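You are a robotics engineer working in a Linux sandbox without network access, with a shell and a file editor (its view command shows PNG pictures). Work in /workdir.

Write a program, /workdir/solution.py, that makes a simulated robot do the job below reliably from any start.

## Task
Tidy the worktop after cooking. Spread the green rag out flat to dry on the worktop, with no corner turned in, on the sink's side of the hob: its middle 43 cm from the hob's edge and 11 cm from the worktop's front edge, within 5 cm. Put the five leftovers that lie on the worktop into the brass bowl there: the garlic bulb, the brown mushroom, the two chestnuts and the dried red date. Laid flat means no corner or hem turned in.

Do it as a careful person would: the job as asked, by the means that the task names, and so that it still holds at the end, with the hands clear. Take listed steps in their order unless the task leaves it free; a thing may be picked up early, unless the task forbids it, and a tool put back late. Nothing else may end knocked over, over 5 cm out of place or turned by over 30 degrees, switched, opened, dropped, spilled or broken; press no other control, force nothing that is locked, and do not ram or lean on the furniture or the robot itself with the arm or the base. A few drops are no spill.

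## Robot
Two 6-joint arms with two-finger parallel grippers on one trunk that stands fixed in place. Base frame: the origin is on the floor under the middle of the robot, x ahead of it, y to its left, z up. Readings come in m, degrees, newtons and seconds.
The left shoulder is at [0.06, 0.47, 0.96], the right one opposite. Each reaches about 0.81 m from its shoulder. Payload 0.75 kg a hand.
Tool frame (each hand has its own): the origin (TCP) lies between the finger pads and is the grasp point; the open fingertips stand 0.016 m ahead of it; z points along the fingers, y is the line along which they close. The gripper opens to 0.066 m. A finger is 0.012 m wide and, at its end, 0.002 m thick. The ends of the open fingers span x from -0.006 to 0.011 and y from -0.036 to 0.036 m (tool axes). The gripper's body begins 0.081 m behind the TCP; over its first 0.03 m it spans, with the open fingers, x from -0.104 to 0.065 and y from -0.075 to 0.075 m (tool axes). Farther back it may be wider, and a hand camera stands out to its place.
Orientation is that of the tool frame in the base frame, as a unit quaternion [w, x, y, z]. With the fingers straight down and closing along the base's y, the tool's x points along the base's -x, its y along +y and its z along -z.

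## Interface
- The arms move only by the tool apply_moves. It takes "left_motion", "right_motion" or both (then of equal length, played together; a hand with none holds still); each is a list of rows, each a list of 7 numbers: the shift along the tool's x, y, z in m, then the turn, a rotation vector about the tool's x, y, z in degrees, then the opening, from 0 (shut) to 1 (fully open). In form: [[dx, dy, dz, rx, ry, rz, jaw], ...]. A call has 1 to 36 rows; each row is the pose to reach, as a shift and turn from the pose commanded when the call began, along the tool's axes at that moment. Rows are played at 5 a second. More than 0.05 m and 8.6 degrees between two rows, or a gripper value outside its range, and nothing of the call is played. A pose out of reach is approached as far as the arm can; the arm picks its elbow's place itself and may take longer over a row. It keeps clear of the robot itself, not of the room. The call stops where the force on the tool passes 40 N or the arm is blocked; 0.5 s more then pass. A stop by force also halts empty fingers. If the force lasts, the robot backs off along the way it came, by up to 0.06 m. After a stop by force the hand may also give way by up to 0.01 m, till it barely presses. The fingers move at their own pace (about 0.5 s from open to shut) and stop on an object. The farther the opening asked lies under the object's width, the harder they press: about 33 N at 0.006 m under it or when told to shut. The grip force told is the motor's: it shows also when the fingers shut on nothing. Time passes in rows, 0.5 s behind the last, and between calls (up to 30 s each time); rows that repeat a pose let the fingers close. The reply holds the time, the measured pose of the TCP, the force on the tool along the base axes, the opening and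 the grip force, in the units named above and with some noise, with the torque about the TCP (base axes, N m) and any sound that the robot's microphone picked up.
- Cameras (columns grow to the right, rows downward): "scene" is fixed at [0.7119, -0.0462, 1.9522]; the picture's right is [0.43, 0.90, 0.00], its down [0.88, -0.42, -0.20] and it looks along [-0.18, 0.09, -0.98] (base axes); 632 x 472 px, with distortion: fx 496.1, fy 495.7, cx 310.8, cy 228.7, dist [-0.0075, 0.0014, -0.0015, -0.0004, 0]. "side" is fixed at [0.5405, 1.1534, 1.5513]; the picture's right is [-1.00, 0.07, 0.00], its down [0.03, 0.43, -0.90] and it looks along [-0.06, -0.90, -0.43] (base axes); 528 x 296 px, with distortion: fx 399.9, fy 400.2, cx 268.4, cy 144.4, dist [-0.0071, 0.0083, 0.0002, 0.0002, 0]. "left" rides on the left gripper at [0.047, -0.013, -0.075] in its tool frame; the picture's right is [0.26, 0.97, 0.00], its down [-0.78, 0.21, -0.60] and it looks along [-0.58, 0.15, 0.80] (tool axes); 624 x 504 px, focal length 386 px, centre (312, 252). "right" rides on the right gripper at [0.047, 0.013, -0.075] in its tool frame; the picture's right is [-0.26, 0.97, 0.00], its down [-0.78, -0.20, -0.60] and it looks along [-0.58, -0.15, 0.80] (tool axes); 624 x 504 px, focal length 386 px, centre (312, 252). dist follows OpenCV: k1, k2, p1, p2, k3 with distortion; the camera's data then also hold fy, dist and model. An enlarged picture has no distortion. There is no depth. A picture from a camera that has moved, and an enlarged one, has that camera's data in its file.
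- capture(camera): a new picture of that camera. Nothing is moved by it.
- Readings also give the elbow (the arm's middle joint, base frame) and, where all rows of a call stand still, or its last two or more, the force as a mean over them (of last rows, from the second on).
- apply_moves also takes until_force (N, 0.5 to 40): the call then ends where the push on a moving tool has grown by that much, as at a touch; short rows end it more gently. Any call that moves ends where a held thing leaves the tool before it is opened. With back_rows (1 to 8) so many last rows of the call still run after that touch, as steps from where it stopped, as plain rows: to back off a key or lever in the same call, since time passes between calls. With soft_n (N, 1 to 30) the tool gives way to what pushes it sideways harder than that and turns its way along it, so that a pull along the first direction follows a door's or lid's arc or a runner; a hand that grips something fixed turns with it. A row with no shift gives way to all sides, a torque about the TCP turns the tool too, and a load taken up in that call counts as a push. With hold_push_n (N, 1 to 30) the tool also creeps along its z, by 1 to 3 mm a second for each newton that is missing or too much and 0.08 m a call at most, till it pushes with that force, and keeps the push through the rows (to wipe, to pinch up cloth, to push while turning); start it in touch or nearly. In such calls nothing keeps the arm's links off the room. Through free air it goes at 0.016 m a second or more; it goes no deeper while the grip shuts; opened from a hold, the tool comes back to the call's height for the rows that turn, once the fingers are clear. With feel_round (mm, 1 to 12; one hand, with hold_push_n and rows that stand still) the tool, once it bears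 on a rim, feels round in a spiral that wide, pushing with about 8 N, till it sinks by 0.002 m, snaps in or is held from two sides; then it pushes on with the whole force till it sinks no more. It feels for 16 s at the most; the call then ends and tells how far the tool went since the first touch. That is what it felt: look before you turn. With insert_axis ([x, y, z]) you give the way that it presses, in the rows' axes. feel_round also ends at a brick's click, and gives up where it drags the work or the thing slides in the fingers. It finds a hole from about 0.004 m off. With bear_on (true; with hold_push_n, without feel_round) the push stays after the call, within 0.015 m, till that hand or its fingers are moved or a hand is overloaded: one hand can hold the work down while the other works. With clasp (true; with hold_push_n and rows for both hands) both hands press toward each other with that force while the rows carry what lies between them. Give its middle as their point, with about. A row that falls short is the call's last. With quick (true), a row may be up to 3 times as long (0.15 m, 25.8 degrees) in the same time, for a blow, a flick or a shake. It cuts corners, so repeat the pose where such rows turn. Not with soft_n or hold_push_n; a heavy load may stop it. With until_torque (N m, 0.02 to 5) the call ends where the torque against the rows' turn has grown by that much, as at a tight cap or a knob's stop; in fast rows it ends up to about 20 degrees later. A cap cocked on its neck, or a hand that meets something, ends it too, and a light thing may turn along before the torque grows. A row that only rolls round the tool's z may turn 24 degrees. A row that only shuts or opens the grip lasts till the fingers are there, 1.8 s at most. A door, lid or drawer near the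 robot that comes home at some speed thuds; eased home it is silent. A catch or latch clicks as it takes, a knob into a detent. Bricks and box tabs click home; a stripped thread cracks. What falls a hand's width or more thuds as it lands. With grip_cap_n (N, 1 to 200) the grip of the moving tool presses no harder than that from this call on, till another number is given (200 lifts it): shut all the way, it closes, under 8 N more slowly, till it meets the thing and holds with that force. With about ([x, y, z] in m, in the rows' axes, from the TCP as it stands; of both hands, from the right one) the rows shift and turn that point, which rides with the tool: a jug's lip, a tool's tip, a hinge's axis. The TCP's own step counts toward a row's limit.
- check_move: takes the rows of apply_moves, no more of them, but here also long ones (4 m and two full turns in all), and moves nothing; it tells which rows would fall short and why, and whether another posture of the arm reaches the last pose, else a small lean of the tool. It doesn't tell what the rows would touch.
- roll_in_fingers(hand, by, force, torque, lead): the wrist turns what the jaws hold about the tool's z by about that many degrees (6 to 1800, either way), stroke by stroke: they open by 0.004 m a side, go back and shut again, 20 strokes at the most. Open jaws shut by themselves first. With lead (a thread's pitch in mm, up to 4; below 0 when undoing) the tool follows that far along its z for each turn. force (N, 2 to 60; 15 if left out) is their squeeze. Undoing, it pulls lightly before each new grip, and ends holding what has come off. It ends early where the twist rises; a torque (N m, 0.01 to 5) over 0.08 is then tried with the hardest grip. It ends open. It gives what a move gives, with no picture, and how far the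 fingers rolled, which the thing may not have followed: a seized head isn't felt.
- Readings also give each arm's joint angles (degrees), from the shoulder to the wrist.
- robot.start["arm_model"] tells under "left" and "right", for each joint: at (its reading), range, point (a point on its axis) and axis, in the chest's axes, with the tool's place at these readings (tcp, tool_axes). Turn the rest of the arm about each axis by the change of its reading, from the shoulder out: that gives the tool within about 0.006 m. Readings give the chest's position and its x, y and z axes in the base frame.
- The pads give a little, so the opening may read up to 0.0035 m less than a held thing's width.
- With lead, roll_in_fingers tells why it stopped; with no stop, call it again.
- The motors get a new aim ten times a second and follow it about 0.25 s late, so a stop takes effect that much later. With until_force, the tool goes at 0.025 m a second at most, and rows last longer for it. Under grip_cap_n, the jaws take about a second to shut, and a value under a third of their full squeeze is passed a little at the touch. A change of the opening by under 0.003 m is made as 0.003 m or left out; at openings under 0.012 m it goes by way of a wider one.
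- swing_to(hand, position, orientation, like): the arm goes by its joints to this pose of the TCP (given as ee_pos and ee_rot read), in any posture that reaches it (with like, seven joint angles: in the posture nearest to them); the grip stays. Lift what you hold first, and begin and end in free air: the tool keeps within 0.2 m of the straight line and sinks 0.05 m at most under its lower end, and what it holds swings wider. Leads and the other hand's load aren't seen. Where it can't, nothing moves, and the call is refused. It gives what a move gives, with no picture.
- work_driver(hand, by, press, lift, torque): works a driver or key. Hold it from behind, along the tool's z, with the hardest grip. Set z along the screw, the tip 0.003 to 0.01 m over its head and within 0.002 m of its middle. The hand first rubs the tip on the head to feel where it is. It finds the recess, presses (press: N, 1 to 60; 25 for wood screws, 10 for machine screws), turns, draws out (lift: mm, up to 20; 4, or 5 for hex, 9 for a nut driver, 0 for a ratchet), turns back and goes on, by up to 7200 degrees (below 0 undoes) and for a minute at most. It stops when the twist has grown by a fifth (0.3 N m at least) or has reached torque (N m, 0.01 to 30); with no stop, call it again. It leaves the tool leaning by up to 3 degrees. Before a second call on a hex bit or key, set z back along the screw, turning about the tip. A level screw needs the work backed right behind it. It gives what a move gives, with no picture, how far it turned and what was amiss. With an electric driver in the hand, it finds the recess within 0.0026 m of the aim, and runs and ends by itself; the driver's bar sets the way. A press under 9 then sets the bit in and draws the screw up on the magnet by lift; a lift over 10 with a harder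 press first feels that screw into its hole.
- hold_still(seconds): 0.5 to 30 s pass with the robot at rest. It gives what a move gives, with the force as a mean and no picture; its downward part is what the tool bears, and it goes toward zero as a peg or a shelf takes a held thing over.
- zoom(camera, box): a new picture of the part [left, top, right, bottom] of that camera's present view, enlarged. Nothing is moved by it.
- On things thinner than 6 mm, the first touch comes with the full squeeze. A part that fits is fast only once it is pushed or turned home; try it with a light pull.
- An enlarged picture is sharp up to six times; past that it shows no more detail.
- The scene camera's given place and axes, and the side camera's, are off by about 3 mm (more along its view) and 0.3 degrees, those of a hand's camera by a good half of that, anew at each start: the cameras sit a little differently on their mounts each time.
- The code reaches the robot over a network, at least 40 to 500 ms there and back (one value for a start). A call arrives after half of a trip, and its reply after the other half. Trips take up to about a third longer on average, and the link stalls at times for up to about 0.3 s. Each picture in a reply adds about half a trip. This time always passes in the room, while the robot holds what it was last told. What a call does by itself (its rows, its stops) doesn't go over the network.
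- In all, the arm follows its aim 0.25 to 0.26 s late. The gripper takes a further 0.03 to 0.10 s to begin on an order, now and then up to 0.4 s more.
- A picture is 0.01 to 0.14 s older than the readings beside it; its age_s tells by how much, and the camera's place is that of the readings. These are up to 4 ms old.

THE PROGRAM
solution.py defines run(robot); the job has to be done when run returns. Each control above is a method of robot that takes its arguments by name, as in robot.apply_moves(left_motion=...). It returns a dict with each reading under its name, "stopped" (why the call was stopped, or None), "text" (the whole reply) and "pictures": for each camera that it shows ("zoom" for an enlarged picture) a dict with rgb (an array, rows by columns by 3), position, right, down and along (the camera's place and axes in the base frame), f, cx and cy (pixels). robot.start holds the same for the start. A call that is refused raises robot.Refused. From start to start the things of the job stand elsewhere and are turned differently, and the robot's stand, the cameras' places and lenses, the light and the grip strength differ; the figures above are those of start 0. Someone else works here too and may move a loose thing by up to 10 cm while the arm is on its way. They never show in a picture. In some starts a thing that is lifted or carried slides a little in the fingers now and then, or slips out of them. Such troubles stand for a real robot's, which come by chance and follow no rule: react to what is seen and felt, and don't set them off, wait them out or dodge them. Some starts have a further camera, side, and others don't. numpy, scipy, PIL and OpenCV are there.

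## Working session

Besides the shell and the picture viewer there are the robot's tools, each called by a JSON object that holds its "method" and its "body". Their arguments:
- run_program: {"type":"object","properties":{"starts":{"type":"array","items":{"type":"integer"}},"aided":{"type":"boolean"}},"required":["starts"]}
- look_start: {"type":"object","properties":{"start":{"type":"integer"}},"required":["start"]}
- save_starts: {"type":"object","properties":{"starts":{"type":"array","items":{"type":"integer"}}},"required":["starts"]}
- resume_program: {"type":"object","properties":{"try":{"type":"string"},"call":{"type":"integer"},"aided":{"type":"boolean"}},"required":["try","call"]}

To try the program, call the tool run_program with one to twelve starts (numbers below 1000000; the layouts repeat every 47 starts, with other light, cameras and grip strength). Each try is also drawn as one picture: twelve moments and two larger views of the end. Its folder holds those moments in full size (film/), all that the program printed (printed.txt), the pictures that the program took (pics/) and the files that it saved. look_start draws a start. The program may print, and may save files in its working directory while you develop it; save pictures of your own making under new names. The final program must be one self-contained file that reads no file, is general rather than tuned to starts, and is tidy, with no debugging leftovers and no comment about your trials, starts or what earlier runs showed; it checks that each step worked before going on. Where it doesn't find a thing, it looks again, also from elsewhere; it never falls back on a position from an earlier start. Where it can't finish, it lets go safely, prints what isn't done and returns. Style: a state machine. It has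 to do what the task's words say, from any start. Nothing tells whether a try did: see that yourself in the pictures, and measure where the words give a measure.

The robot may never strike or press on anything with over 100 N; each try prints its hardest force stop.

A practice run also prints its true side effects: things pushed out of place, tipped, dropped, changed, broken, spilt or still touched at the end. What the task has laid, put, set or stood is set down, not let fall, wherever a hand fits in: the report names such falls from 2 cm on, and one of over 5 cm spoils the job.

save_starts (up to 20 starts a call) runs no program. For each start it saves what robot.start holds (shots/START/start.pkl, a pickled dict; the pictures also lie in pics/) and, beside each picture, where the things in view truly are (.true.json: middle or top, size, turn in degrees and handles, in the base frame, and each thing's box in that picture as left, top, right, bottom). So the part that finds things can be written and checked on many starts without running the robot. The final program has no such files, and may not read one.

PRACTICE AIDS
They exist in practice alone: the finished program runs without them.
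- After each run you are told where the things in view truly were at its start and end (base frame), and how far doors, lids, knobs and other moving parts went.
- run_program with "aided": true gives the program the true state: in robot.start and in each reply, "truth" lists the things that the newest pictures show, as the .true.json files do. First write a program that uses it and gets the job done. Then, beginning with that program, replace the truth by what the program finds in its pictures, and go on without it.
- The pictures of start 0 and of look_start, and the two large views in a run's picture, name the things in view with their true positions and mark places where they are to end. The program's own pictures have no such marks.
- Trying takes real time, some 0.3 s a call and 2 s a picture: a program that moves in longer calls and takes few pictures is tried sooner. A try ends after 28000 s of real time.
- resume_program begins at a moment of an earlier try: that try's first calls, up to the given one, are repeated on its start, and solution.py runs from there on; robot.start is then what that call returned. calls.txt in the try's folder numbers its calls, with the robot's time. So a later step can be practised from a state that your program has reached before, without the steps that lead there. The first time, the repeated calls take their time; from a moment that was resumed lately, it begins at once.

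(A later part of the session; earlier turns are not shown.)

```bash
cd /workdir && cat src/c_speckles.py src/d_arm.py
```

```text
# ---------------------------------------------------------------- where a hand truly is

class SpeckleMap:
    """The worktop's speckles as the scene camera sees them; locates a hand's camera on them."""

    PATCH, STRIDE = 14, 14

    def __init__(self, sheet, pictures):
        self.sheet = sheet
        total, weights = 0.0, 1e-9
        for picture in pictures:
            view, seen, _ = sheet.view(picture, gray(picture))
            weight = (picture["f"] / 1000) ** 4
            total, weights = total + weight * self.speckles(view, seen), weights + weight * seen
        self.pattern = (total / weights).astype(np.float32)

    @staticmethod
    def speckles(view, seen):
        fine, coarse = (blurred(view * seen, s) / (blurred(seen, s) + 1e-4) for s in (1, 6))
        return (fine - coarse) / (coarse + 10) * seen

    def matches(self, picture, reach):
        """Points of the worktop and the pixels that show them, sought within reach cells."""
        image = blurred(gray(picture), 0.8)
        fingers = grown(opened(blurred(image, 2) < 0.4 * np.percentile(image, 85), 10), 4)
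        view, seen, pixels = self.sheet.view(picture, image)
        rays = self.sheet.points - picture["position"]
        seen &= self.sheet.view(picture, fingers.astype(np.uint8))[0] == 0
        seen &= np.sum(rays ** 2, axis=-1) < 0.003 * picture["f"] * -rays[..., 2]
        pattern, half = self.speckles(view, seen), self.PATCH
        whole = cv2.erode(seen.astype(np.uint8), np.ones((2 * half + 1,) * 2), borderValue=0)
        points, shown = [], []
        for i, j in np.argwhere(whole[::self.STRIDE, ::self.STRIDE]) * self.STRIDE:
            patch = pattern[i - half:i + half + 1, j - half:j + half + 1]
            if patch.std() < 0.015:
                continue
            a, b = max(0, i - half - reach), max(0, j - half - reach)
            area = self.pattern[a:i + half + reach + 1, b:j + half + reach + 1]
            score = cv2.matchTemplate(area, patch, cv2.TM_CCOEFF_NORMED)
            _, best, _, (v, u) = cv2.minMaxLoc(score)
            if best < 0.5 or not (0 < u < score.shape[0] - 1 and 0 < v < score.shape[1] - 1):
                continue
            before = np.array([score[u - 1, v], score[u, v - 1]])
            after = np.array([score[u + 1, v], score[u, v + 1]])
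            peak = [a + half + u, b + half + v] + (after - before) / (4 * best - 2 * (before + after) + 1e-9)
            points.append(above(self.sheet.place(peak), 0.0))
            shown.append(pixels[i, j])
        return np.array(points), np.array(shown, float)

    @staticmethod
    def fitted(picture, points, pixels):
        sights = np.c_[(pixels - [picture["cx"], picture["cy"]]) / picture["f"], np.ones(len(pixels))]
        sights = sights / np.linalg.norm(sights, axis=1, keepdims=True) @ camera_axes(picture).T

        def misses(change):
            rays = points - picture["position"] - change[:3]
            lengths = np.linalg.norm(rays, axis=1, keepdims=True)
            return ((sights @ rotation(change[3:]).T - rays / lengths) / (0.0004 / lengths + 0.001)).ravel()

        change = least_squares(misses, np.zeros(6), loss="cauchy", x_scale=[0.01] * 3 + [0.05] * 3).x
        return moved_camera(picture, picture["position"] + change[:3],
                            rotation(change[3:]) @ camera_axes(picture))

    def locate(self, picture, reach):
        """The picture with its camera's true pose, or None if the speckles don't match."""
        for reach, tolerance in ((reach, 8), (8, 3), (6, 2.5)):
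            points, pixels = self.matches(picture, reach)
            if len(points) < 16:
                return None
            _, agree = cv2.findHomography(points[:, :2] * 1000, pixels, cv2.RANSAC, tolerance)
            if agree is None or agree.sum() < 12:
                return None
            before, agree = picture, agree.ravel() > 0
            picture = self.fitted(picture, points[agree], pixels[agree])
            DEBUG("   locate", reach, len(points), agree.sum(), (length(picture["position"] - before["position"]) * 1000).round(1))
            if tolerance < 8 and length(picture["position"] - before["position"]) < 0.001:
                break
        return picture if agree.sum() >= max(30, 0.7 * len(points)) else None

# ---------------------------------------------------------------- the arms

JOINTS = [0, 1, 3, 4, 5, 6]
FULL_OPENING = 0.066
LINK, WRIST_TO_TCP = 0.303, 0.2     # lengths of upper arm and forearm, and of the hand
EASY_STRETCH = 0.584                # from shoulder to wrist; beyond it friction may read like a collision
FULL_STRETCH = 0.6


class Halted(Exception):
    """A move ended before its last row."""


class Arm:
    """One arm, moved in true poses: it allows for its joints' friction and their misreading."""

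    def __init__(self, robot, hand):
        self.robot, self.hand = robot, hand
        model, chest = robot.start["arm_model"][hand], np.array(robot.start["chest position"])
        self.model_angles = np.radians(model["at"])[JOINTS]
        self.pivots = np.array(model["point"])[JOINTS] + chest
        self.axes = np.array(model["axis"])[JOINTS]
        self.axes /= np.linalg.norm(self.axes, axis=1, keepdims=True)
        self.model_place = np.array(model["tcp"]) + chest
        self.model_axes = Rotation.from_matrix(np.transpose(model["tool_axes"])).as_matrix()
        self.shoulder = self.pivots[1]
        self.excess, self.ways = np.zeros(6), np.zeros(6)
        # What the reading misses: six joint angles and a shift, with their covariance.
        self.error = np.zeros(9)
        self.doubt = np.diag(np.r_[np.radians([0.5, 0.7, 0.7, 4, 3, 3]), [0.005] * 3] ** 2)
        self.jaw, self.reach, self.stalls = FULL_OPENING, EASY_STRETCH, 0
        place, axes = self.read(robot.start)
        self.command, self.command_guessed = self.hanging_from(), False
        camera = robot.start["pictures"][hand]
        self.mount, self.aim = axes.T @ (camera["position"] - place), axes.T @ camera_axes(camera)
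        self.sighted_at = None

    def distance(self, places):
        return length(places[..., :2] - self.shoulder[:2])

    def bearing(self, places):
        return bearing(places[..., :2] - self.shoulder[:2])

    def posture(self, places, axes):
        """How far the wrist is from the shoulder, and by how many degrees it bends down."""
        wrist = places - self.error[6:] - WRIST_TO_TCP * axes[..., 2] - self.shoulder
        stretch = length(wrist)
        forearm = np.arcsin(wrist[..., 2] / stretch) - np.arccos(np.minimum(stretch / (2 * LINK), 1))
        ahead = np.sum(axes[..., :2, 2] * wrist[..., :2], axis=-1) / length(wrist[..., :2])
        return stretch, np.degrees(forearm - np.arctan2(axes[..., 2, 2], ahead))

    def within_reach(self, place, axes):
        """The place, drawn level toward the shoulder if the arm would be too straight there."""
        wrist = place - self.error[6:] - WRIST_TO_TCP * axes[:, 2] - self.shoulder
        beyond = max(0.0, 1 - np.sqrt((self.reach + 0.004) ** 2 - wrist[2] ** 2) / length(wrist[:2]))
        return place - beyond * wrist * [1, 1, 0]

    @property
    def shut(self):
        return self.jaw == 0

    def holds(self):
        return self.shut and self.opening > 0.004 and self.squeeze > 1.5

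    def lead(self, angles, ways):
        """How far the command must lead joints that turn these ways, against weight and friction."""
        place, axes, _ = self.forward(angles)
        out = self.distance(place - WRIST_TO_TCP * axes[:, 2]) - 0.5
        sag = [0.04, -1.42 - 5.3 * out, 0.05, -0.19, -0.17, 0.1]
        friction = [0.16, 1.18 + 0.8 * out, 0.55, 0.11, 0.28, 0.18]
        return np.radians(sag + ways * friction)

    def hanging_from(self):
        """The command from which the arm would have sagged to where it is."""
        return self.forward(self.angles + np.radians([0, -0.55, 0, 0, 0, 0]))[:2]

    def forward(self, angles):
        """The tool's place, its axes and the Jacobian at these joint angles."""
        turn, shift, axes, pivots = np.eye(3), np.zeros(3), [], []
        for joint, axis, pivot in zip(rotation(self.axes * (angles - self.model_angles)[:, None]), self.axes, self.pivots):
            axes.append(turn @ axis)
            pivots.append(turn @ pivot + shift)
            shift, turn = shift + turn @ (pivot - joint @ pivot), turn @ joint
        place = turn @ self.model_place + shift
        return place, turn @ self.model_axes, np.c_[np.cross(axes, place - np.array(pivots)), axes].T

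    def inverse(self, place, axes, angles):
        for _ in range(30):
            at, turned, jacobian = self.forward(angles)
            miss = np.r_[place - at, rotation_vector(axes @ turned.T)]
            if np.abs(miss).max() < 1e-5:
                break
            step = np.linalg.solve(jacobian.T @ jacobian + 1e-5 * np.eye(6), jacobian.T @ miss)
            angles = angles + step * min(1.0, 0.3 / np.abs(step).max())
            angles[2] = max(angles[2], np.radians(12))
        return angles

    def read(self, reply):
        w, x, y, z = reply[self.hand + "_ee_rot"]
        pose = np.array(reply[self.hand + "_ee_pos"]), Rotation.from_quat([x, y, z, w]).as_matrix()
        self.angles = self.inverse(*pose, np.radians(reply[self.hand + "_joint angles"])[JOINTS])
        self.opening, self.squeeze = reply[self.hand + "_opening"], reply[self.hand + "_finger_force"]
        self.reply = reply  # DEBUG
        return pose

    @property
    def lag(self):
        """How far each joint trails its command."""
        return np.clip(self.inverse(*self.command, self.angles) - self.angles, -0.09, 0.09)

    @property
    def pose(self):
        place, axes, _ = self.forward(self.angles + self.error[:6])
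        return place + self.error[6:], axes

    def pose_behind(self, picture):
        axes = Rotation.from_matrix(camera_axes(picture) @ self.aim.T).as_matrix()
        return picture["position"] - axes @ self.mount, axes

    def look(self, speckles):
        """Corrects the arm's pose from its camera, and gives the picture."""
        picture = self.robot.capture(camera=self.hand)["pictures"][self.hand]
        self.angles = self.inverse(*self.pose_behind(picture), self.angles)
        place, axes = self.pose
        expected = moved_camera(picture, place + axes @ self.mount, axes @ self.aim)
        for reach in (50,) if self.sighted_at is None else (14, 40):
            found = speckles.locate(expected, reach)
            if found is not None:
                DEBUG("look", self.hand, self.pose_behind(found)[0].round(4), "surprise mm", ((self.pose_behind(found)[0] - place) * 1000).round(1), "deg", np.degrees(axes.T @ rotation_vector(self.pose_behind(found)[1] @ axes.T)).round(1))
                self.correct(*self.pose_behind(found))
                return found
        DEBUG("look", self.hand, "FAILED")
        return expected

    def correct(self, true_place, true_axes):
        """A Kalman update of the reading's error."""
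        drift = 0.0 if self.sighted_at is None else 0.3 + min(1.0, length(self.angles - self.sighted_at))
        self.doubt += np.diag((drift * np.r_[np.radians([0.1, 0.1, 0.1, 0.6, 0.4, 0.4]), [0.001] * 3]) ** 2)
        noise = np.diag(np.r_[[0.0002] * 3, [0.001] * 3] ** 2)
        before = self.error
        for _ in range(3):
            place, axes, jacobian = self.forward(self.angles + self.error[:6])
            effect = np.c_[jacobian, np.eye(6, 3)]
            miss = np.r_[true_place - place - self.error[6:], rotation_vector(true_axes @ axes.T)]
            gain = self.doubt @ effect.T @ np.linalg.inv(effect @ self.doubt @ effect.T + noise)
            self.error = before + gain @ (miss + effect @ (self.error - before))
        self.doubt = self.doubt - gain @ effect @ self.doubt
        self.sighted_at = self.angles

    def course(self, poses, pace):
        """The joints' readings, row by row, along true poses; the rows get shorter toward the end."""
        poses = [self.pose, *poses]
        steps = [max(length(b[0] - a[0]), 0.2 * length(rotation_vector(b[1] @ a[1].T)), 1e-6)
                 for a, b in zip(poses, poses[1:])]
        way, marks, step = np.r_[0, np.cumsum(steps)], [sum(steps)], 0.003
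        while marks[0] > 1.3 * step:
            marks.insert(0, marks[0] - step)
            step = min(1.7 * step, pace)
        angles, course = self.angles + self.error[:6], []
        for mark in marks:
            leg = min(np.searchsorted(way, mark), len(steps)) - 1
            (place,), (axes,) = between(poses[leg], poses[leg + 1], [(mark - way[leg]) / steps[leg]])
            angles = self.inverse(self.within_reach(place, axes) - self.error[6:], axes, angles)
            course.append(angles - self.error[:6])
        return course

    def commands(self, course):
        """The poses to command, a row apart at most, for the joints to follow a course; and their last ways."""
        reached, lag, ways, commands = self.angles, self.lag, self.ways, [self.command]
        for angles in course:
            moving = np.abs(angles - reached) > np.radians(0.1)
            ways = np.where(moving, np.sign(angles - reached), ways)
            # What a joint lacked last time still holds if it goes on the same way.
            fading = np.exp(-length(angles - self.angles) / 0.5) * (ways == self.ways)
            lag = np.where(moving, self.lead(angles, ways) + fading * self.excess, lag)
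            reached = np.where(moving, angles, reached)
            last, goal = commands[-1], self.forward(reached + lag)[:2]
            size = max(length(goal[0] - last[0]) / 0.046, length(rotation_vector(goal[1] @ last[1].T)) / np.radians(8))
            commands += zip(*between(last, goal, np.linspace(0, 1, int(size) + 2)[1:]))
        return commands[1:], ways

    def move(self, *poses, pace=0.03, jaw=None, touching=False):
        """Goes through true poses, pace metres a row, with the fingers told to open by jaw."""
        self.jaw = self.jaw if jaw is None else jaw
        course = self.course(poses, pace)
        before = self.angles  # DEBUG
        commands, self.ways = self.commands(course)
        commands.append(commands[-1])
        for first in range(0, len(commands), 36):
            self.send(commands[first:first + 36])
        self.excess = np.clip(self.lag - self.lead(self.angles, self.ways), -0.012, 0.012) * (not touching)
        DEBUG("move", self.hand, len(commands), "t", self.reply["t"], "miss mm", ((self.forward(self.angles)[0] - self.forward(course[-1])[0]) * 1000).round(1), "ways", self.ways.astype(int), "travel", np.degrees(self.angles - before).round(1), "excess", np.degrees(self.lag - self.lead(self.angles, self.ways)).round(2), "J3", np.degrees(self.angles[2]).round(), "minJ5", np.degrees(np.min(course, axis=0)[4]).round(), "F", self.reply[self.hand + "_wrist_force"], "jaw", self.opening, self.reply[self.hand + "_finger_force"])

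    def settle(self, pose, tolerance):
        """Creeps to a pose close by, a second time if it stays too far off, and tells how far off it ends."""
        for _ in range(2):
            self.move(pose, pace=0.005, touching=True)
            miss = length(self.pose[0] - pose[0])
            if miss < tolerance:
                break
        DEBUG("settle miss", ((self.pose[0] - pose[0]) * 1000).round(1))
        return miss

    def rest(self):
        """Goes out of the cameras' way; after that long move the joints' lead tells the command."""
        side = np.sign(self.shoulder[1])
        self.move((np.array([0.25, 0.25 * side, 1.08]), tool_axes(-30 * side, 0)), pace=0.04)
        self.reach = EASY_STRETCH
        lead = self.lead(self.angles, self.ways)
        # A stop, or a pose out of reach, leaves the robot with another command than the one sent.
        if self.command_guessed or np.abs(self.lag - lead).max() > np.radians(1.5):
            self.command = self.forward(self.angles + lead)[:2]
            self.command_guessed, self.excess = False, np.zeros(6)

    def grip(self, jaw, **options):
        self.jaw = jaw
        self.send([self.command] * 3, **options)
        DEBUG("grip", self.hand, jaw, "t", self.reply["t"], "jaw", self.opening, self.reply[self.hand + "_finger_force"])

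    def send(self, commands, **options):
        place, axes = self.command
        rows = [[*(axes.T @ (to - place)), *np.degrees(rotation_vector(axes.T @ to_axes)), self.jaw / FULL_OPENING]
                for to, to_axes in commands]
        reply = self.robot.apply_moves(**{self.hand + "_motion": np.array(rows).tolist()}, **options)
        self.read(reply)
        if reply["stopped"]:
            DEBUG("STOPPED", reply["stopped"], "| TEXT", reply["text"].replace("\n", " ; ")[:600])
            self.command, self.command_guessed, self.excess = self.hanging_from(), True, np.zeros(6)
            self.stalls += "force" in reply["stopped"]
            raise Halted(reply["stopped"])
        self.command = commands[-1]
```

```bash
cd /workdir && cat src/e_plan.py
```

```text
# ---------------------------------------------------------------- choosing poses

FINGER = ([-0.016, 0.000, 0.025, 0.048],        # at these distances behind the TCP:
          [-0.002, -0.009, -0.020, -0.029],     # a finger's least x,
          [0.008, 0.013, 0.021, 0.028],         # its greatest x
          [0.002, 0.010, 0.022, 0.028])         # and its thickness
TIP = np.array([0.008, 0.0, 0.016])             # the fingertips' lower edge when the tool leans
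# Where on the pads a thing's waist may lie, and what it costs to hold it that near their ends.
HOLDS = np.array([[0.002, 0.0, 0.001], [0.003, 0.0, 0.0045], [0.004, 0.0, 0.008], [0.002, 0.0, 0.011]])
HOLD_COSTS = np.array([0.0, 0.3, 0.8, 2.5])
HAND_BODY = np.vstack([np.transpose(combinations(*spans)) for spans in (
    ([-0.028, 0.0, 0.03], np.linspace(-0.075, 0.075, 15), [-0.065]),        # rail
    ([0.045, 0.068], np.linspace(-0.027, 0.027, 6), [-0.066, -0.095]),      # camera
    ([-0.104, -0.07], [-0.03, 0.0, 0.03], [-0.081]),                        # bracket
    ([0.045], [-0.03, -0.01, 0.01, 0.03], [-0.11, -0.13]))])                # wrist
MARGINS = {0.003: np.inf, 0.006: 1.2, 0.010: 0.4}   # what it costs to come closer than this to a thing
MOST_COST, STEM_COST = 18, 10                       # of a grasp that is still tried; of one by the mushroom's stem
TILTS = np.r_[0:48:4, 48:65:2]
DELAYS = {DATE: 0, CHESTNUT: 1, MUSHROOM: 25, GARLIC: 70}   # big things had better go into the bowl last
HIGH = {DATE: 0.028, CHESTNUT: 0.028, MUSHROOM: 0.036, GARLIC: 0.040}   # let go higher up, a thing may tumble


def hand_points(opening):
    """Points on the outside of a gripper, in its tool frame."""
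    points = []
    for back in np.linspace(-0.016, 0.056, 11):
        low, high, thickness = (np.interp(back, FINGER[0], values) for values in FINGER[1:])
        points += [(x, side * (opening / 2 + out * thickness), -back) for side in (-1, 1)
                   for x, out in ((low, 0), (low, 1), ((low + high) / 2, 1), (high, 1), (high, 0.5), (high, 0))]
    return np.vstack([points, HAND_BODY])


def cheapest(costs, count=1):
    """The indices of the lowest finite costs."""
    order = np.argsort(costs)[:count]
    return order[np.isfinite(costs[order])]


class Relief:
    """How high things stand over each place of the worktop."""

    def __init__(self, scene, without=()):
        sheet = self.sheet = scene.sheet
        # Unknown things may stand on whatever isn't bare worktop, such as the hob.
        heights = np.where(depths(~scene.bare & scene.on_top) * sheet.cell > 0.06, 0.2, 0.0)
        heights = np.maximum(heights, HOB_HEIGHT * (scene.on_top & (scene.worktop.measured(sheet.xy)[..., 1] < 0.002)))
        radii = sheet.distances(scene.bowl.centre)
        heights[radii < BOWL.outer] = np.interp(radii[radii < BOWL.outer], *BOWL_INSIDE)
        heap = tuple(sheet.index(scene.heap).T)
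        heights[heap] = np.maximum(heights[heap], HEAP_TOP)
        for thing in scene.things + scene.gathered:
            if thing is not scene.bowl and thing not in without:
                kind, depth = thing.kind, depths(sheet.filled(thing.outline))
                dome = np.sqrt(1 - (1 - depth / max(depth.max(), 1)) ** 2)
                heights = np.maximum(heights, (thing.base + kind.waist + dome * (kind.height - kind.waist)) * (depth > 0))
                if kind in (MUSHROOM, GARLIC):
                    stalk = sheet.distances(thing.centre) < 0.01
                    heights[stalk] = np.maximum(heights[stalk], thing.base + (STEM_TOP if kind is MUSHROOM else 0.048))
        self.grids = {0: np.float32(heights)}

    def grid(self, margin):
        if margin not in self.grids:
            heights = self.grids[0]
            things = np.float32((heights + margin) * (heights > RAG.height + 0.001))
            self.grids[margin] = np.maximum(heights, cv2.dilate(things, disc(round(margin / self.sheet.cell))))
        return self.grids[margin]

    def lifts(self, places, axes, points, margins):
        """For each margin, how far each pose must be raised for these points of the tool to be clear."""
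        world = places[:, None] + points @ np.swapaxes(axes, 1, 2)
        floors = self.sheet.read(np.dstack([self.grid(margin) for margin in margins]), world[..., :2])
        return (TOP + floors - world[..., 2:]).max(axis=1).T

    def crowding(self, places, axes, points):
        """The cost of how close these poses bring the points to anything."""
        short = self.lifts(places, axes, points, MARGINS) > 0.0001
        return sum(np.where(too_close, cost, 0) for too_close, cost in zip(short, MARGINS.values()))

    def route(self, poses, points, height):
        """The way through these poses, raised where it must be to keep the points high and clear."""
        legs, way = [], [0.0]
        for start, goal in zip(poses, poses[1:]):
            span = max(length((goal[0] - start[0])[:2]), 0.1 * length(rotation_vector(goal[1] @ start[1].T)))
            parts = np.linspace(0, 1, int(span / 0.006) + 2)
            legs.append(between(start, goal, parts))
            way += list(way[-1] + span * parts)
        (places, axes), way = map(np.concatenate, zip(*legs)), np.array(way[1:])
        lowest = (points @ np.swapaxes(axes, 1, 2))[..., 2].min(axis=1)
        least = np.max([places[:, 2], places[:, 2] + self.lifts(places, axes, points, [0.012])[0], TOP + height - lowest], axis=0)
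        least = np.max(least - 1.5 * np.abs(way - way[:, None]), axis=1)
        places[:, 2] = np.minimum(np.maximum.accumulate(least), np.maximum.accumulate(least[::-1])[::-1])
        return list(zip(places, axes))


@dataclass
class Grasp:
    arm: Arm
    thing: Thing
    pose: tuple
    yaw: float
    tilt: float
    width: float
    opening: float
    cost: float

    def in_tool(self, points):
        return (points - self.pose[0]) @ self.pose[1]

    def load(self):
        """The corners of a box round the held thing, where it is now."""
        kind, (place, axes) = self.thing.kind, self.arm.pose
        middle = place + axes @ self.in_tool(above(self.thing.centre, self.thing.base + kind.height / 2))
        return middle + np.transpose(combinations(*[[-kind.outer, kind.outer]] * 3))

    @property
    def force(self):
        """The grip to ask for; on something thin the fingers overshoot it."""
        return 9 if self.width > 0.015 else 5

    @property
    def loosened(self):
        return min(self.width + 0.011, FULL_OPENING)


@dataclass
class Transfer:
    """A grasp and the pose in which to let go, in the bowl or on the worktop."""
    grasp: Grasp
    release: tuple
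    into_bowl: bool
    cost: float


@dataclass
class Slide:
    """The poses between which two fingertips, pressed on the rag, move it."""
    arm: Arm
    start: tuple
    end: tuple
    laid: Thing


class Planner:
    """Searches the poses that an arm reaches for those that keep best clear of everything."""

    PRESS_OPENING = 0.05

    def __init__(self, scene, arms, failures):
        self.scene, self.arms, self.failures = scene, arms, failures
        self.bowl_arm = min(arms, key=lambda arm: arm.distance(scene.bowl.centre))

    @staticmethod
    def strain(arm, places, axes, tilts, reach=EASY_STRETCH):
        """The cost of a stretched arm, a straight wrist and a leaning or twisted tool."""
        stretch, bend = arm.posture(places, axes)
        twist = (bearing(axes[..., 1]) - 90 - arm.bearing(places) + 180) % 360 - 180
        wariness = 1 + 3 * min(arm.stalls, 2)
        cost = (wariness * (np.maximum(stretch - 0.555, 0) / 0.019) ** 2 + np.maximum(22 - bend, 0) / 3
                + (twist / 120) ** 2 + (tilts / 38) ** 2 + np.maximum(tilts - 48, 0) / 10)
        return np.where((stretch < reach) & (bend > 14), cost, np.inf)

    def grasps(self, arm, thing, relief):
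        """The best grasp of a thing for each tilt of the tool; a stem, which is easily crushed, is second choice."""
        found = self.grasps_round(arm, thing, relief, traced(thing.outline, 60), thing.base + thing.kind.waist, thing.base)
        if thing.stem is not None and all(grasp.cost > STEM_COST + 2 for grasp in found):
            stem = circle(thing.stem, STEM_RADIUS), STEM_TOP - 0.007, MUSHROOM.height + 0.002
            found += [replace(grasp, cost=grasp.cost + STEM_COST) for grasp in self.grasps_round(arm, thing, relief, *stem)]
        return list({grasp.tilt: grasp for grasp in sorted(found, key=lambda grasp: -grasp.cost)}.values())

    def grasps_round(self, arm, thing, relief, outline, waist, floor):
        """The grasps of an outline at the height of waist, with the fingertips above floor."""
        centre = centroid(outline)
        floor = max(floor, relief.sheet.read(relief.grid(0), circle(centre, 0.004)).max()) + 0.0005
        yaws, tilts, holds = combinations(arm.bearing(centre) + np.arange(-102, 103, 6), TILTS, range(len(HOLDS)))
        forward, sideways = heading(yaws), heading(yaws + 90)
        ahead, aside = forward @ (outline - centre).T, sideways @ (outline - centre).T
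        widths = np.ptp(aside, axis=1)
        # The pads meet the outline at its outermost points, which should face each other.
        first, second = (np.average(ahead, axis=1, weights=np.exp(side * aside / 0.0008)) for side in (1, -1))
        xy = (centre + forward * np.clip((first + second) / 2, -0.004, 0.004)[:, None]
              + sideways * (aside.max(axis=1) - widths / 2)[:, None])
        axes = tool_axes(yaws, tilts)
        places = above(xy, waist) - np.einsum("nij,nj->ni", axes, HOLDS[holds])
        rise = np.maximum(TOP + floor - (places + axes @ TIP)[:, 2], 0)
        places[:, 2] += rise
        base_cost = (self.strain(arm, places, axes, tilts, FULL_STRETCH) + HOLD_COSTS[holds] + (rise / 0.0012) ** 2
                     + ((first - second) / (0.3 * widths)) ** 2 + (widths - widths.min()) / 0.012)
        for failed in self.failures:
            if thing.lies_like(failed.thing):
                base_cost += 1.5 + 3 * (failed.arm is arm) * (heading(failed.yaw) @ forward.T > 0.95)
        found, last_resort = [], 20 * (arm.posture(places, axes)[0] > EASY_STRETCH)
        for room in (0.012, 0.009, 0.006):
            openings = np.minimum(np.round((widths + 2 * room) / 0.003) * 0.003, FULL_OPENING)
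            costs = base_cost + (0.0055 / np.maximum((openings - widths) / 2, 1e-4)) ** 3
            for opening in np.unique(openings):
                chosen = (openings == opening) & (costs < MOST_COST)
                costs[chosen] += relief.crowding(places[chosen], axes[chosen], hand_points(opening))
            found += [Grasp(arm, thing, (places[i], axes[i]), yaws[i], tilts[i], widths[i], openings[i],
                            costs[i] + last_resort[i]) for i in np.flatnonzero(costs < MOST_COST)]
        return found

    def releases(self, grasp, spots, height, tilts, relief):
        """The best pose to let go at each spot, reached from this height, and its cost, which grows with the fall."""
        spot, turns, tilts = combinations(np.arange(len(spots)), np.arange(-75, 76, 15), tilts)
        axes = tool_axes(grasp.arm.bearing(spots[spot]) + turns, tilts)
        thing = grasp.thing
        places = above(spots[spot], height) - axes @ grasp.in_tool(above(thing.centre, thing.base + thing.kind.waist))
        costs = self.strain(grasp.arm, places, axes, tilts) + ((tilts - grasp.tilt) / 40) ** 2
        ok = np.isfinite(costs)
        resting, load_clear = relief.lifts(places[ok], axes[ok], grasp.in_tool(thing.underside()), [0, 0.003])
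        hand = hand_points(grasp.loosened)
        lift = np.maximum(np.maximum(load_clear, resting + 0.001), relief.lifts(places[ok], axes[ok], hand, [0.004])[0])
        places[ok, 2] += lift
        fall = np.where(lift - resting < 0.035, lift - resting, np.inf)
        rest = height + resting - thing.kind.waist
        costs[ok] += (fall / 0.012) ** 2 + rest / 0.012 + relief.crowding(places[ok], axes[ok], hand) / 2
        too_high = rest + fall - HIGH[thing.kind]
        costs[ok] += np.clip(too_high, 0, 0.016) / 0.002 + 40 * (too_high > 0.016)
        best = np.argmin(costs.reshape(len(spots), -1), axis=1) + np.arange(len(spots)) * (len(spot) // len(spots))
        return costs[best], list(zip(places[best], axes[best]))

    def into_bowl(self, arm, thing, relief):
        grasps = self.grasps(arm, thing, relief)
        if not grasps:
            return None
        grasp = min(grasps, key=lambda grasp: grasp.cost)
        centre, widest = self.scene.bowl.centre, min(BOWL.outer - 0.006 - thing.kind.outer, 0.032)
        spots = np.vstack([circle(centre, share * widest, count) for share, count in ((0, 1), (0.4, 6), (0.75, 10), (1, 14))])
        costs, poses = self.releases(grasp, spots, 0.06, np.arange(0, 65, 8), relief)
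        if thing.kind is MUSHROOM:      # it has to leave room for the garlic
            costs += (widest - length(spots - centre)) / 0.006
        for best in cheapest(costs):
            return Transfer(grasp, poses[best], True, grasp.cost + costs[best])

    def onto_worktop(self, arm, thing, relief, taken):
        """Sets a thing down off the taken cells, where the arm nearest to the bowl gets at it best."""
        scene, sheet = self.scene, self.scene.sheet
        spots = scene.worktop.place(*combinations(np.arange(thing.kind.inner + 0.003, 0.25, 0.008), np.arange(0.05, 0.7, 0.008)))
        room = depths((scene.bare | ~scene.on_top) & (relief.grid(0) == 0) & ~taken) * sheet.cell
        spots = spots[(sheet.read(room, spots) > thing.kind.outer + 0.001) & (arm.distance(spots) < 0.735)
                      & (length(spots - thing.centre) > 0.02)]
        far = self.bowl_arm.distance(spots)
        guesses = ((np.maximum(far - 0.58, 0) / 0.07) ** 2 + 40 * (far > 0.755) + length(spots - scene.bowl.centre) / 0.2
                   + (0.037 / scene.worktop.measured(spots)[:, 0]) ** 3)
        order = np.argsort(guesses)
        likely = np.r_[order[:100], order[100:900:8]]
        spots, guesses = spots[likely], guesses[likely]
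        options = {}
        for grasp in self.grasps(arm, thing, relief) if len(spots) else []:
            costs, poses = self.releases(grasp, spots, 0.025, [grasp.tilt], relief)
            for spot in np.flatnonzero(costs < 8):
                option = Transfer(grasp, poses[spot], False, grasp.cost + costs[spot] + guesses[spot])
                options[spot] = min(option, options.get(spot, option), key=lambda option: option.cost)
        best = None
        for count, spot in enumerate(sorted(options, key=lambda spot: options[spot].cost)[:48]):
            option = options[spot]
            if count >= 16 and best.cost < option.cost + 12:
                break
            turn = bearing(option.release[1][:, 1]) - 90 - option.grasp.yaw
            onward = self.into_bowl(self.bowl_arm, thing.moved(spots[spot], turn), relief)
            option.cost += (onward.cost if onward else 80) - guesses[spot] / 2
            best = min(option, best or option, key=lambda option: option.cost)
        return best

    def next_transfer(self):
        """The next step toward getting a thing into the bowl: straight there, or to a better place first."""
        def score(option):
            return option.cost + DELAYS[option.grasp.thing.kind]

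        best = None
        for thing in sorted(self.scene.loose, key=lambda thing: DELAYS[thing.kind]):
            if best and score(best) < DELAYS[thing.kind] + 2:
                break
            relief = Relief(self.scene, without=[thing])
            options = [self.into_bowl(arm, thing, relief) for arm in self.arms]
            if all(option is None or option.cost > 7 for option in options):
                options += [self.onto_worktop(arm, thing, relief, np.zeros_like(self.scene.bare)) for arm in self.arms]
            DEBUG("  options", thing.kind.name, [o and (o.grasp.arm.hand[0], o.into_bowl, round(float(o.grasp.cost), 1), round(float(o.cost), 1)) for o in options])
            best = min(filter(None, [best, *options]), key=score, default=None)
        return best

    def set_aside(self, thing, taken):
        relief = Relief(self.scene, without=[thing])
        options = [self.onto_worktop(arm, thing, relief, taken) for arm in self.arms]
        return min(filter(None, options), key=lambda option: option.cost, default=None)

    def swept(self, laid):
        """The cells that the rag passes on its way to lie like this."""
        return grown(self.scene.sheet.filled(hull(np.vstack([self.scene.rag.outline, laid.outline]))), 6)

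    def in_the_way(self, laid):
        swept = self.swept(laid)
        return [thing for thing in self.scene.loose if self.scene.sheet.read(swept, traced(thing.outline, 24)).any()]

    def next_slide(self):
        """How to slide the rag to its place, or as near to it as the bowl and the arms' reach allow."""
        scene, rag = self.scene, self.scene.rag
        skew = (bearing(scene.worktop.along) - bearing(sides(rag.outline)[1]) + 90) % 180 - 90
        shifts = np.transpose(combinations([-0.01, 0, 0.012, 0.024], [-0.012, 0, 0.012, 0.024]))
        for shift in sorted(shifts, key=length):
            turn = np.clip(skew, -20, 20)
            laid = rag.moved(scene.worktop.place(*(shift + [RAG_FROM_FRONT, RAG_FROM_HOB])), turn)
            if scene.sheet.distances(scene.bowl.centre)[self.swept(laid)].min() < 0.05:
                continue
            relief = Relief(scene, without=[rag, *self.in_the_way(laid)])
            options = [option for arm in self.arms for option in self.presses(arm, laid, turn, relief)]
            if options:
                return min(options, key=lambda option: option[0])[1]

    def presses(self, arm, laid, turn, relief):
        """The cost of an arm's best way to slide the rag, and that way; pressing ahead of the middle is best."""
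        rag = self.scene.rag
        way = bearing(laid.centre - rag.centre)
        ahead, aside, yaws, tilts = combinations(np.arange(0, 0.051, 0.01), np.arange(-0.02, 0.021, 0.01),
                                                 arm.bearing(laid.centre) - turn + np.arange(-30, 31, 10), TILTS[2:])
        offsets = np.outer(ahead, heading(way)) + np.outer(aside, heading(way + 90))
        inset = depths(self.scene.sheet.filled(rag.outline)) * self.scene.sheet.cell
        costs = ((0.035 - ahead) / 0.025) ** 2 + (aside / 0.02) ** 2
        for side in (-1, 1):
            fingers = rag.centre + offsets + side * self.PRESS_OPENING / 2 * heading(yaws + 90)
            costs[self.scene.sheet.read(inset, fingers) < 0.014] = np.inf
        poses = []
        for part in np.linspace(0, 1, 9):
            axes = tool_axes(yaws + part * turn, tilts)
            xy = rag.centre + part * (laid.centre - rag.centre) + offsets @ heading([part * turn, part * turn + 90])
            poses.append((above(xy, RAG.height) - axes @ TIP, axes))
        costs += np.max([self.strain(arm, *pose, tilts) for pose in poses], axis=0)
        ok = np.isfinite(costs)
        hand = hand_points(self.PRESS_OPENING)
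        costs[ok] += np.max([relief.crowding(places[ok] - 0.002 * UP, axes[ok], hand) for places, axes in poses], axis=0)
        return [(costs[i], Slide(arm, *[(places[i], axes[i]) for places, axes in (poses[0], poses[-1])], laid))
                for i in cheapest(costs)]
```

```bash
cd /workdir && cat src/f_job.py src/z_debug.py
```

```text
# ---------------------------------------------------------------- the job, state by state

def backed_off(pose, distance):
    """The pose drawn back along the way between straight up and the line of the fingers."""
    way = UP - pose[1][:, 2]
    return pose[0] + distance * way / length(way), pose[1]


class Tidying:
    """A state machine: each state does one step, checks it and returns the next state."""

    MOST_STATES, MOST_STOPS, MOST_SLIDES = 170, 12, 6

    def __init__(self, robot):
        self.robot = robot
        self.arms = [Arm(robot, hand) for hand in HANDS]
        self.worktop = self.sheet = self.scene = self.speckles = None
        self.slide = self.transfer = self.missed = None
        self.delivered, self.slides = Counter(), 0
        self.failures, self.spotted, self.sought = [], [], []

    def run(self):
        state, stops = self.begin, 0
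        for _ in range(self.MOST_STATES):
            DEBUG("STATE", state.__name__)
            try:
                state = state()
            except (Halted, self.robot.Refused) as stop:
                print(f"Stopped in {state.__name__}: {stop}")
                state, stops = self.recover, stops + 1
            if state is None or stops > self.MOST_STOPS:
                break
        if state is not None:
            self.break_off()
        undone = self.undone()
        print("Not done: " + "; ".join(undone) + "." if undone else "The rag is laid out and the leftovers are in the bowl.")

    # States

    def begin(self):
        for arm in self.arms:
            self.arm = arm
            arm.rest()
        return self.find_worktop

    def find_worktop(self):
        for camera in ("scene", "scene", "side"):
            if camera in self.robot.start["pictures"]:
                try:
                    self.worktop = Worktop(self.robot.capture(camera=camera)["pictures"][camera])
                except NotSeen as unseen:
                    print(f"The {camera} camera doesn't show {unseen}.")
                    continue
                corners = self.worktop.area((-0.04, 0.33), (-0.08, 0.8))
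                self.sheet = Sheet(corners.min(axis=0), corners.max(axis=0))
                return self.survey
        return None

    def survey(self):
        pictures = [self.robot.capture(camera="scene")["pictures"]["scene"]]
        for start in (-0.02, 0.23, 0.48):
            pixels = project(pictures[0], above(self.worktop.area((-0.025, 0.25), (start, start + 0.27)), 0))
            area = np.clip([pixels.min(axis=0), pixels.max(axis=0)], 0, pictures[0]["rgb"].shape[1::-1])
            pictures.append(self.robot.zoom(camera="scene", box=area.astype(int).ravel().tolist())["pictures"]["zoom"])
        self.scene, self.speckles = Scene(self.worktop, self.sheet, pictures), SpeckleMap(self.sheet, pictures)
        self.spotted = [thing for thing in self.spotted if self.scene.adopt(thing)]
        SHOW(self.scene, pictures)
        # What lies on the worktop isn't in the bowl, whatever was let go there.
        self.delivered &= Counter({kind: kind.count for kind in LEFTOVERS}) - self.counted()
        for arm in self.arms:
            if arm.sighted_at is None:
                arm.look(self.speckles)
        return self.search if set(self.missing()) - set(self.sought) else self.decide

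    def search(self):
        """Looks with the hands' cameras for what the scene camera doesn't show."""
        for from_hob in (0.08, 0.22, 0.36, 0.5, 0.64):
            lookout = above(self.worktop.place(-0.06, from_hob), 0.2), tool_axes(bearing(self.worktop.inward), 0)
            arm = min(self.arms, key=lambda arm: arm.distance(lookout[0]))
            if arm is not self.arm:
                self.arm.rest()
            self.arm = arm
            arm.move(lookout, pace=0.04, jaw=FULL_OPENING)
            picture = arm.look(self.speckles)
            for thing in Scene(self.worktop, self.sheet, [picture]).things:
                if thing.kind in self.missing() and in_full_view(thing, picture) and self.scene.adopt(thing):
                    self.spotted.append(thing)
                    DEBUG("spotted", thing.kind.name, thing.centre.round(3), length(np.array(sides(thing.outline))).round(3))
            if not self.missing():
                break
        self.sought = self.missing()
        self.arm.rest()
        return self.survey

    def decide(self):
        if self.scene.bowl is None:
            return None
        planner = Planner(self.scene, self.arms, self.failures)
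        self.slide = self.transfer = None
        if self.scene.rag and self.slides < self.MOST_SLIDES and self.rag_miss() > (0.015 if self.slides < 3 else 0.03):
            self.slide = planner.next_slide()
        if self.slide:
            in_the_way = planner.in_the_way(self.slide.laid)
            if not in_the_way:
                return self.slide_rag
            self.transfer = planner.set_aside(in_the_way[0], planner.swept(self.slide.laid))
        self.transfer = self.transfer or planner.next_transfer()
        return self.pick if self.transfer else None

    def slide_rag(self):
        """Presses two fingertips on the rag and draws it along; the next survey tells where it got to."""
        slide, self.arm = self.slide, self.slide.arm
        DEBUG("PLAN slide", self.arm.hand, slide.start[0].round(3), slide.end[0].round(3), "tilt", np.degrees(np.arccos(-slide.end[1][2, 2])).round())
        # The soft arm presses by aiming under the rag, a little deeper at each further go.
        press = 0.015 + 0.001 * self.slides
        self.slides += 1
        if self.approach(self.scene.rag, slide.start, Planner.PRESS_OPENING):
            self.arm.move(slide.start, raised(slide.start, -press), pace=0.005, touching=True)
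            DEBUG("press miss", ((self.arm.pose[0] - slide.start[0]) * 1000).round(1))
            self.arm.move(raised(slide.end, -press), pace=0.008, touching=True)
            DEBUG("slide miss", ((self.arm.pose[0] - slide.end[0]) * 1000).round(1))
        return self.withdraw

    def pick(self):
        grasp, self.arm = self.transfer.grasp, self.transfer.grasp.arm
        DEBUG("PLAN", grasp.thing.kind.name, self.arm.hand, "bowl" if self.transfer.into_bowl else "worktop", "at", grasp.pose[0].round(3), "yaw", round(grasp.yaw), "tilt", grasp.tilt, "width", round(grasp.width, 3), "open", round(grasp.opening, 3), "cost", round(grasp.cost, 1), round(self.transfer.cost, 1), "release", self.transfer.release[0].round(3), "tilt", np.degrees(np.arccos(-self.transfer.release[1][2, 2])).round())
        self.arm.reach = max(EASY_STRETCH, self.arm.posture(*grasp.pose)[0])
        self.failures.append(grasp)
        if not self.approach(grasp.thing, grasp.pose, grasp.opening):
            self.failures.pop()
            return self.withdraw
        if self.arm.settle(grasp.pose, 0.002) > 0.007:
            print(f"The fingers don't get down round the {grasp.thing.kind.name}.")
            return self.withdraw
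        self.arm.grip(0.0, grip_cap_n=grasp.force)
        if not self.arm.holds():
            print(f"The {grasp.thing.kind.name} isn't between the fingers.")
            return self.recover
        self.failures.pop()
        grasp.pose, grasp.width = self.arm.pose, self.arm.opening + 0.002
        return self.carry

    def carry(self):
        arm, grasp, release = self.arm, self.transfer.grasp, self.transfer.release
        points = np.vstack([hand_points(grasp.width), grasp.in_tool(grasp.thing.underside())])
        lowest = (release[0] + points @ release[1].T)[:, 2].min() - TOP
        goal = raised(release, max(0.012, (BOWL.height + 0.008 - lowest) * self.transfer.into_bowl))
        # The way leads in from the front edge at once, so that nothing is carried over the drop.
        (place,), (axes,) = between(arm.pose, release, [0.3])
        inward = max(0.0, (0.075 if self.transfer.into_bowl else 0.04) - self.worktop.measured(place[:2])[0])
        via = arm.within_reach(above(place[:2] + inward * self.worktop.inward, 0.02), axes), axes
        relief = Relief(self.scene, without=[grasp.thing])
        arm.move(*relief.route([arm.pose, via, (above(goal[0][:2], 0.02), goal[1])], points, 0.012), goal, pace=0.02)
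        return self.place if arm.holds() and length(arm.pose[0] - goal[0]) < 0.025 else self.recover

    def place(self):
        arm, transfer = self.arm, self.transfer
        picture = arm.look(self.speckles)
        if transfer.into_bowl and not still_there(self.scene.bowl, picture, transfer.grasp.load()):
            print("The bowl isn't where it was.")
            return self.recover
        arm.move(raised(transfer.release, 0.008), pace=0.01)
        if arm.settle(transfer.release, 0.006) > 0.02 or not arm.holds():
            return self.recover
        arm.grip(transfer.grasp.loosened)
        self.delivered[transfer.grasp.thing.kind] += transfer.into_bowl
        self.transfer = None
        return self.withdraw

    def recover(self):
        """After a step that failed: takes a held thing back to where it lay, or frees the hand."""
        transfer, self.transfer = self.transfer, None
        if transfer and self.arm.holds() and transfer.release is not transfer.grasp.pose:
            self.failures.append(transfer.grasp)
            self.transfer = Transfer(transfer.grasp, transfer.grasp.pose, False, 0.0)
            return self.carry
        if transfer and self.arm.shut and length(self.arm.pose[0][:2] - self.scene.bowl.centre) < BOWL.outer:
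            self.delivered[transfer.grasp.thing.kind] += 1
        self.let_go()
        return self.withdraw

    def withdraw(self):
        self.park()
        return self.survey if self.worktop else self.begin

    # Steps that states share

    def approach(self, thing, pose, jaw):
        """Takes the hand close to a pose at a thing, unless its camera shows that the thing has gone."""
        if thing in self.spotted:
            self.spotted.remove(thing)
        lookout = backed_off(pose, 0.07)
        route = Relief(self.scene).route([self.arm.pose, lookout], hand_points(jaw), 0.02)
        self.arm.move(*route, lookout, pace=0.04, jaw=jaw)
        picture, missed, self.missed = self.arm.look(self.speckles), self.missed, None
        # A thing that was missed here, and then seen here again from above, hasn't gone.
        if not (missed and thing.lies_like(missed)) and not still_there(thing, picture):
            print(f"The {thing.kind.name} isn't where it was.")
            self.missed = thing
            return False
        self.arm.move(backed_off(pose, 0.03), backed_off(pose, 0.012), pace=0.012)
        return True

    def let_go(self):
        """Opens the hand, after lowering what it holds until that rests on something."""
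        arm = self.arm
        place, axes = arm.pose
        if arm.holds() and self.worktop:
            inward = max(0.0, 0.03 - self.worktop.measured(place[:2])[0])
            for height in np.arange(place[2] - TOP, 0.012, -0.006):
                goal = above(place[:2] + inward * self.worktop.inward, height)
                arm.move((goal, axes), pace=0.01, touching=True)
                if arm.pose[0][2] - goal[2] > 0.007:
                    break
        if arm.shut:
            arm.grip(min(arm.opening + 0.012, FULL_OPENING))

    def park(self):
        arm = self.arm
        place, axes = backed_off(arm.pose, 0.03)
        clear = arm.within_reach(above(place[:2], max(0.09, place[2] - TOP + 0.01)), axes), axes
        arm.move(raised(arm.pose, 0.008), (place, axes), clear, pace=0.015)
        arm.rest()

    def break_off(self):
        for step in (self.let_go, self.park):
            try:
                step()
            except (Halted, self.robot.Refused) as stop:
                print(f"Stopped in {step.__name__}: {stop}")

    # What is known

    def counted(self):
        return Counter(thing.kind for thing in self.scene.things)

    def missing(self):
        known = self.counted() + self.delivered
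        return [kind for kind in (RAG, BOWL, *LEFTOVERS) if known[kind] < kind.count]

    def rag_miss(self):
        return length(self.scene.rag.centre - self.worktop.place(RAG_FROM_FRONT, RAG_FROM_HOB))

    def undone(self):
        if self.scene is None:
            return ["nothing is tidied"]
        undone = [f"a {kind.name} can't be found" for kind in self.missing()]
        undone += [f"a {thing.kind.name} still lies on the worktop" for thing in self.scene.loose]
        if self.scene.rag and self.rag_miss() > 0.045:
            undone.append(f"the rag lies {100 * self.rag_miss():.0f} cm from its place")
        if self.scene.rag and not lies_flat(self.scene.rag):
            undone.append("the rag doesn't lie flat")
        return undone


def run(robot):
    Tidying(robot).run()


import pickle, os, traceback, time
np.set_printoptions(suppress=True, linewidth=220)
_LOG = []
def DEBUG(*a):
    if _LOG: print(*a, file=_LOG[0], flush=True)
    elif os.environ.get("DBG"): print(*a)
def draw(sc, pics, tag):
    im = np.clip(mosaic(sc.sheet, pics) * 200, 0, 255).astype(np.uint8)[:, :, ::-1].copy()
    def poly(o, c, h):
        o = o + (o - sc.eye[:2]) * h / (sc.eye[2] - TOP - h)
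        cv2.polylines(im, [sc.sheet.index(o)[:, ::-1].astype(np.int32)], True, c, 1)
    for t in [sc.bowl, sc.rag] + sc.loose + sc.gathered:
        if t is not None:
            poly(t.outline, {'date': (255, 255, 0), 'chestnut': (0, 255, 255), 'mushroom': (255, 0, 0), 'garlic': (0, 0, 255)}.get(t.kind.name, (0, 255, 0)), t.base + t.kind.waist)
            if t.stem is not None: poly(circle(t.stem, .006), (0, 0, 255), STEM_TOP + t.base)
    poly(circle(sc.worktop.place(.11, .43), .004), (255, 0, 255), 0)
    im = im[::-1, ::-1][70:].copy(); cv2.putText(im, str(tag), (5, 25), 0, 0.9, (0, 0, 255), 2); return im
_N = [0]
def SHOW(sc, pics):
    if _LOG:
        cv2.imwrite(f"survey{_N[0]:02d}.jpg", draw(sc, pics, _N[0])); _N[0] += 1
        DEBUG("SURVEY", _N[0] - 1, "rag", sc.rag and (sc.worktop.measured(sc.rag.centre).round(3), length(np.array(sides(sc.rag.outline))).round(3)), "bowl", sc.bowl and sc.bowl.centre.round(3), [(t.kind.name, *t.centre.round(3).tolist()) for t in sc.loose], "in:", [t.kind.name for t in sc.gathered])
class Rec:
    def __init__(s, robot):
        s.t0 = time.time(); s._r = robot; s.start = robot.start; s.Refused = robot.Refused; s.log = [("start", {}, robot.start)]
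    def __getattr__(s, n):
        f = getattr(s._r, n)
        def g(**k):
            if len(s.log) > 700 or time.time() - s.t0 > 1500: raise SystemError("watchdog")
            r = f(**k); q = dict(r)
            q["pictures"] = {c: dict(p, rgb=cv2.imencode(".webp", p["rgb"], [cv2.IMWRITE_WEBP_QUALITY, 101])[1] if False else None) for c, p in r.get("pictures", {}).items()}
            s.log.append((n, k, q)); DEBUG(f"  [{len(s.log) - 1} {n}]") if n != "apply_moves" and n != "zoom" else None
            if n == "capture" and k["camera"] == "scene" and "truth" in r:
                DEBUG("TRUTH", [(t["name"].split()[-1], *t["centre"], t.get("tilt", t.get("lies_open"))) for t in r["truth"] if "centre" in t])
            return r
        return g
if "run" in globals():
    _run = run
    def run(robot):
        _LOG.append(open("debug.txt", "w")); rec = Rec(robot)
        try:
            import signal
            def boom(*a): raise SystemError("alarm")
            signal.signal(signal.SIGALRM, boom); signal.alarm(1600)
        except Exception as e: DEBUG("no alarm", e)
        try: _run(rec)
        except Exception: DEBUG(traceback.format_exc()); raise
        finally: pickle.dump(rec.log, open("log.pkl", "wb"))
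```

View /workdir/runs/036_start470/film.png

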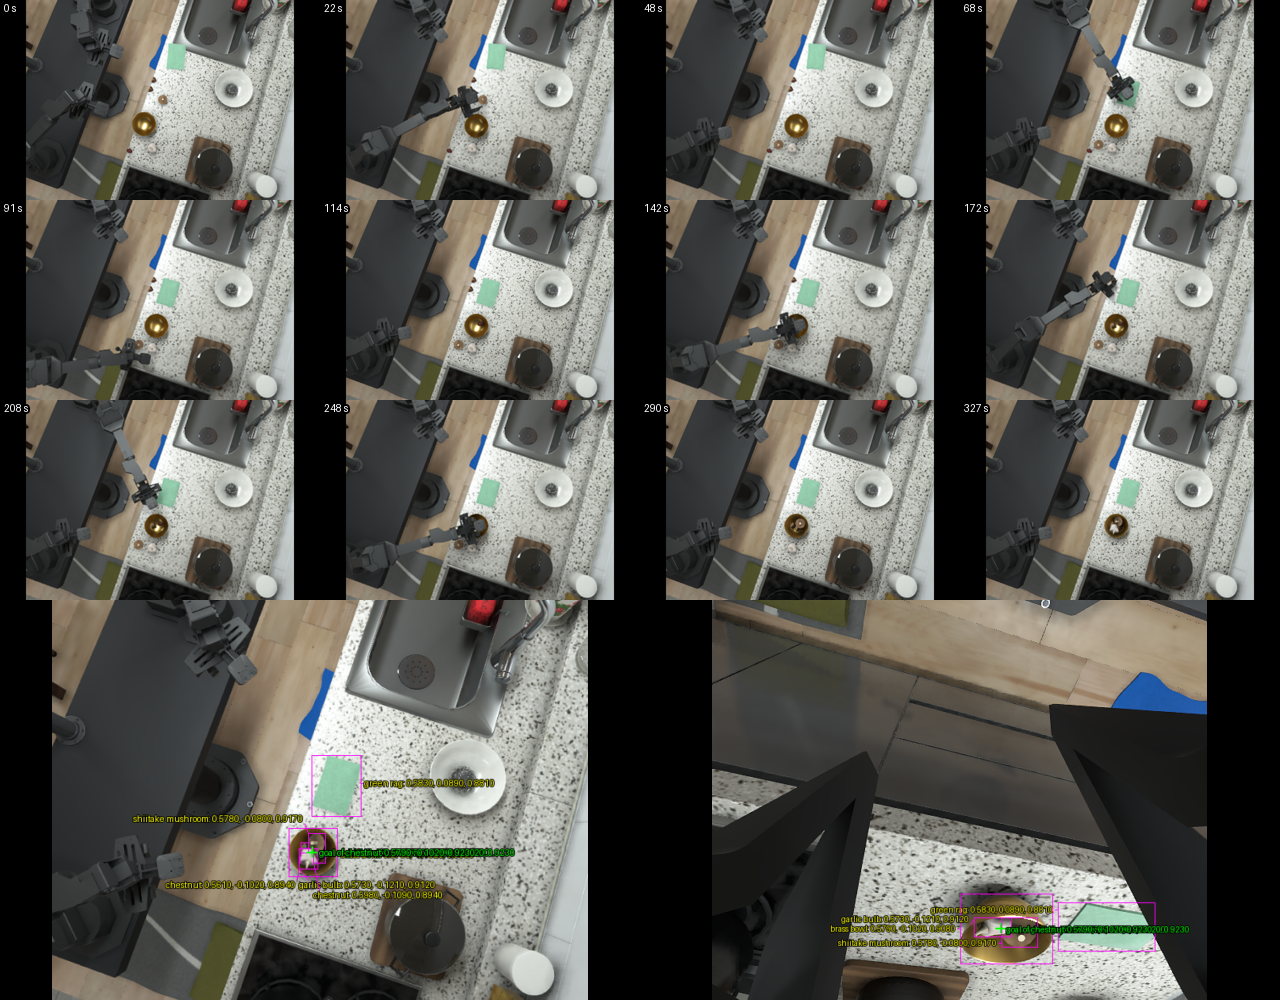

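```bash
cd /workdir && cat runs/036_start470/printed.txt; head -40 runs/036_start470/calls.txt | cut -c1-160
```

```text
Stopped in carry: stopped in row 7 (right hand): the held thing left the tool; the commanded pose is now the measured one
The rag is laid out and the leftovers are in the bowl.
1 2.6 s apply_moves
2 5.4 s apply_moves
3 5.9 s capture
4 7.1 s capture
5 7.9 s zoom
6 8.6 s zoom
7 9.4 s zoom
8 10.8 s capture
9 11.8 s capture
10 21.8 s apply_moves
11 22.3 s capture
12 25.4 s apply_moves
13 27.2 s apply_moves
14 30.0 s apply_moves
15 35.7 s apply_moves
16 36.2 s capture
17 38.0 s apply_moves
18 39.6 s apply_moves
19 41.4 s apply_moves
20 44.0 s apply_moves
21 48.4 s apply_moves
22 48.9 s capture
23 49.7 s zoom
24 50.4 s zoom
25 51.2 s zoom
26 55.9 s apply_moves
27 56.4 s capture
28 59.3 s apply_moves
29 61.7 s apply_moves
30 68.3 s apply_moves
31 71.2 s apply_moves
32 75.2 s apply_moves
33 75.7 s capture
34 76.4 s zoom
35 77.2 s zoom
36 78.0 s zoom
37 85.9 s apply_moves
38 86.4 s capture
39 89.5 s apply_moves
40 91.3 s apply_moves
```

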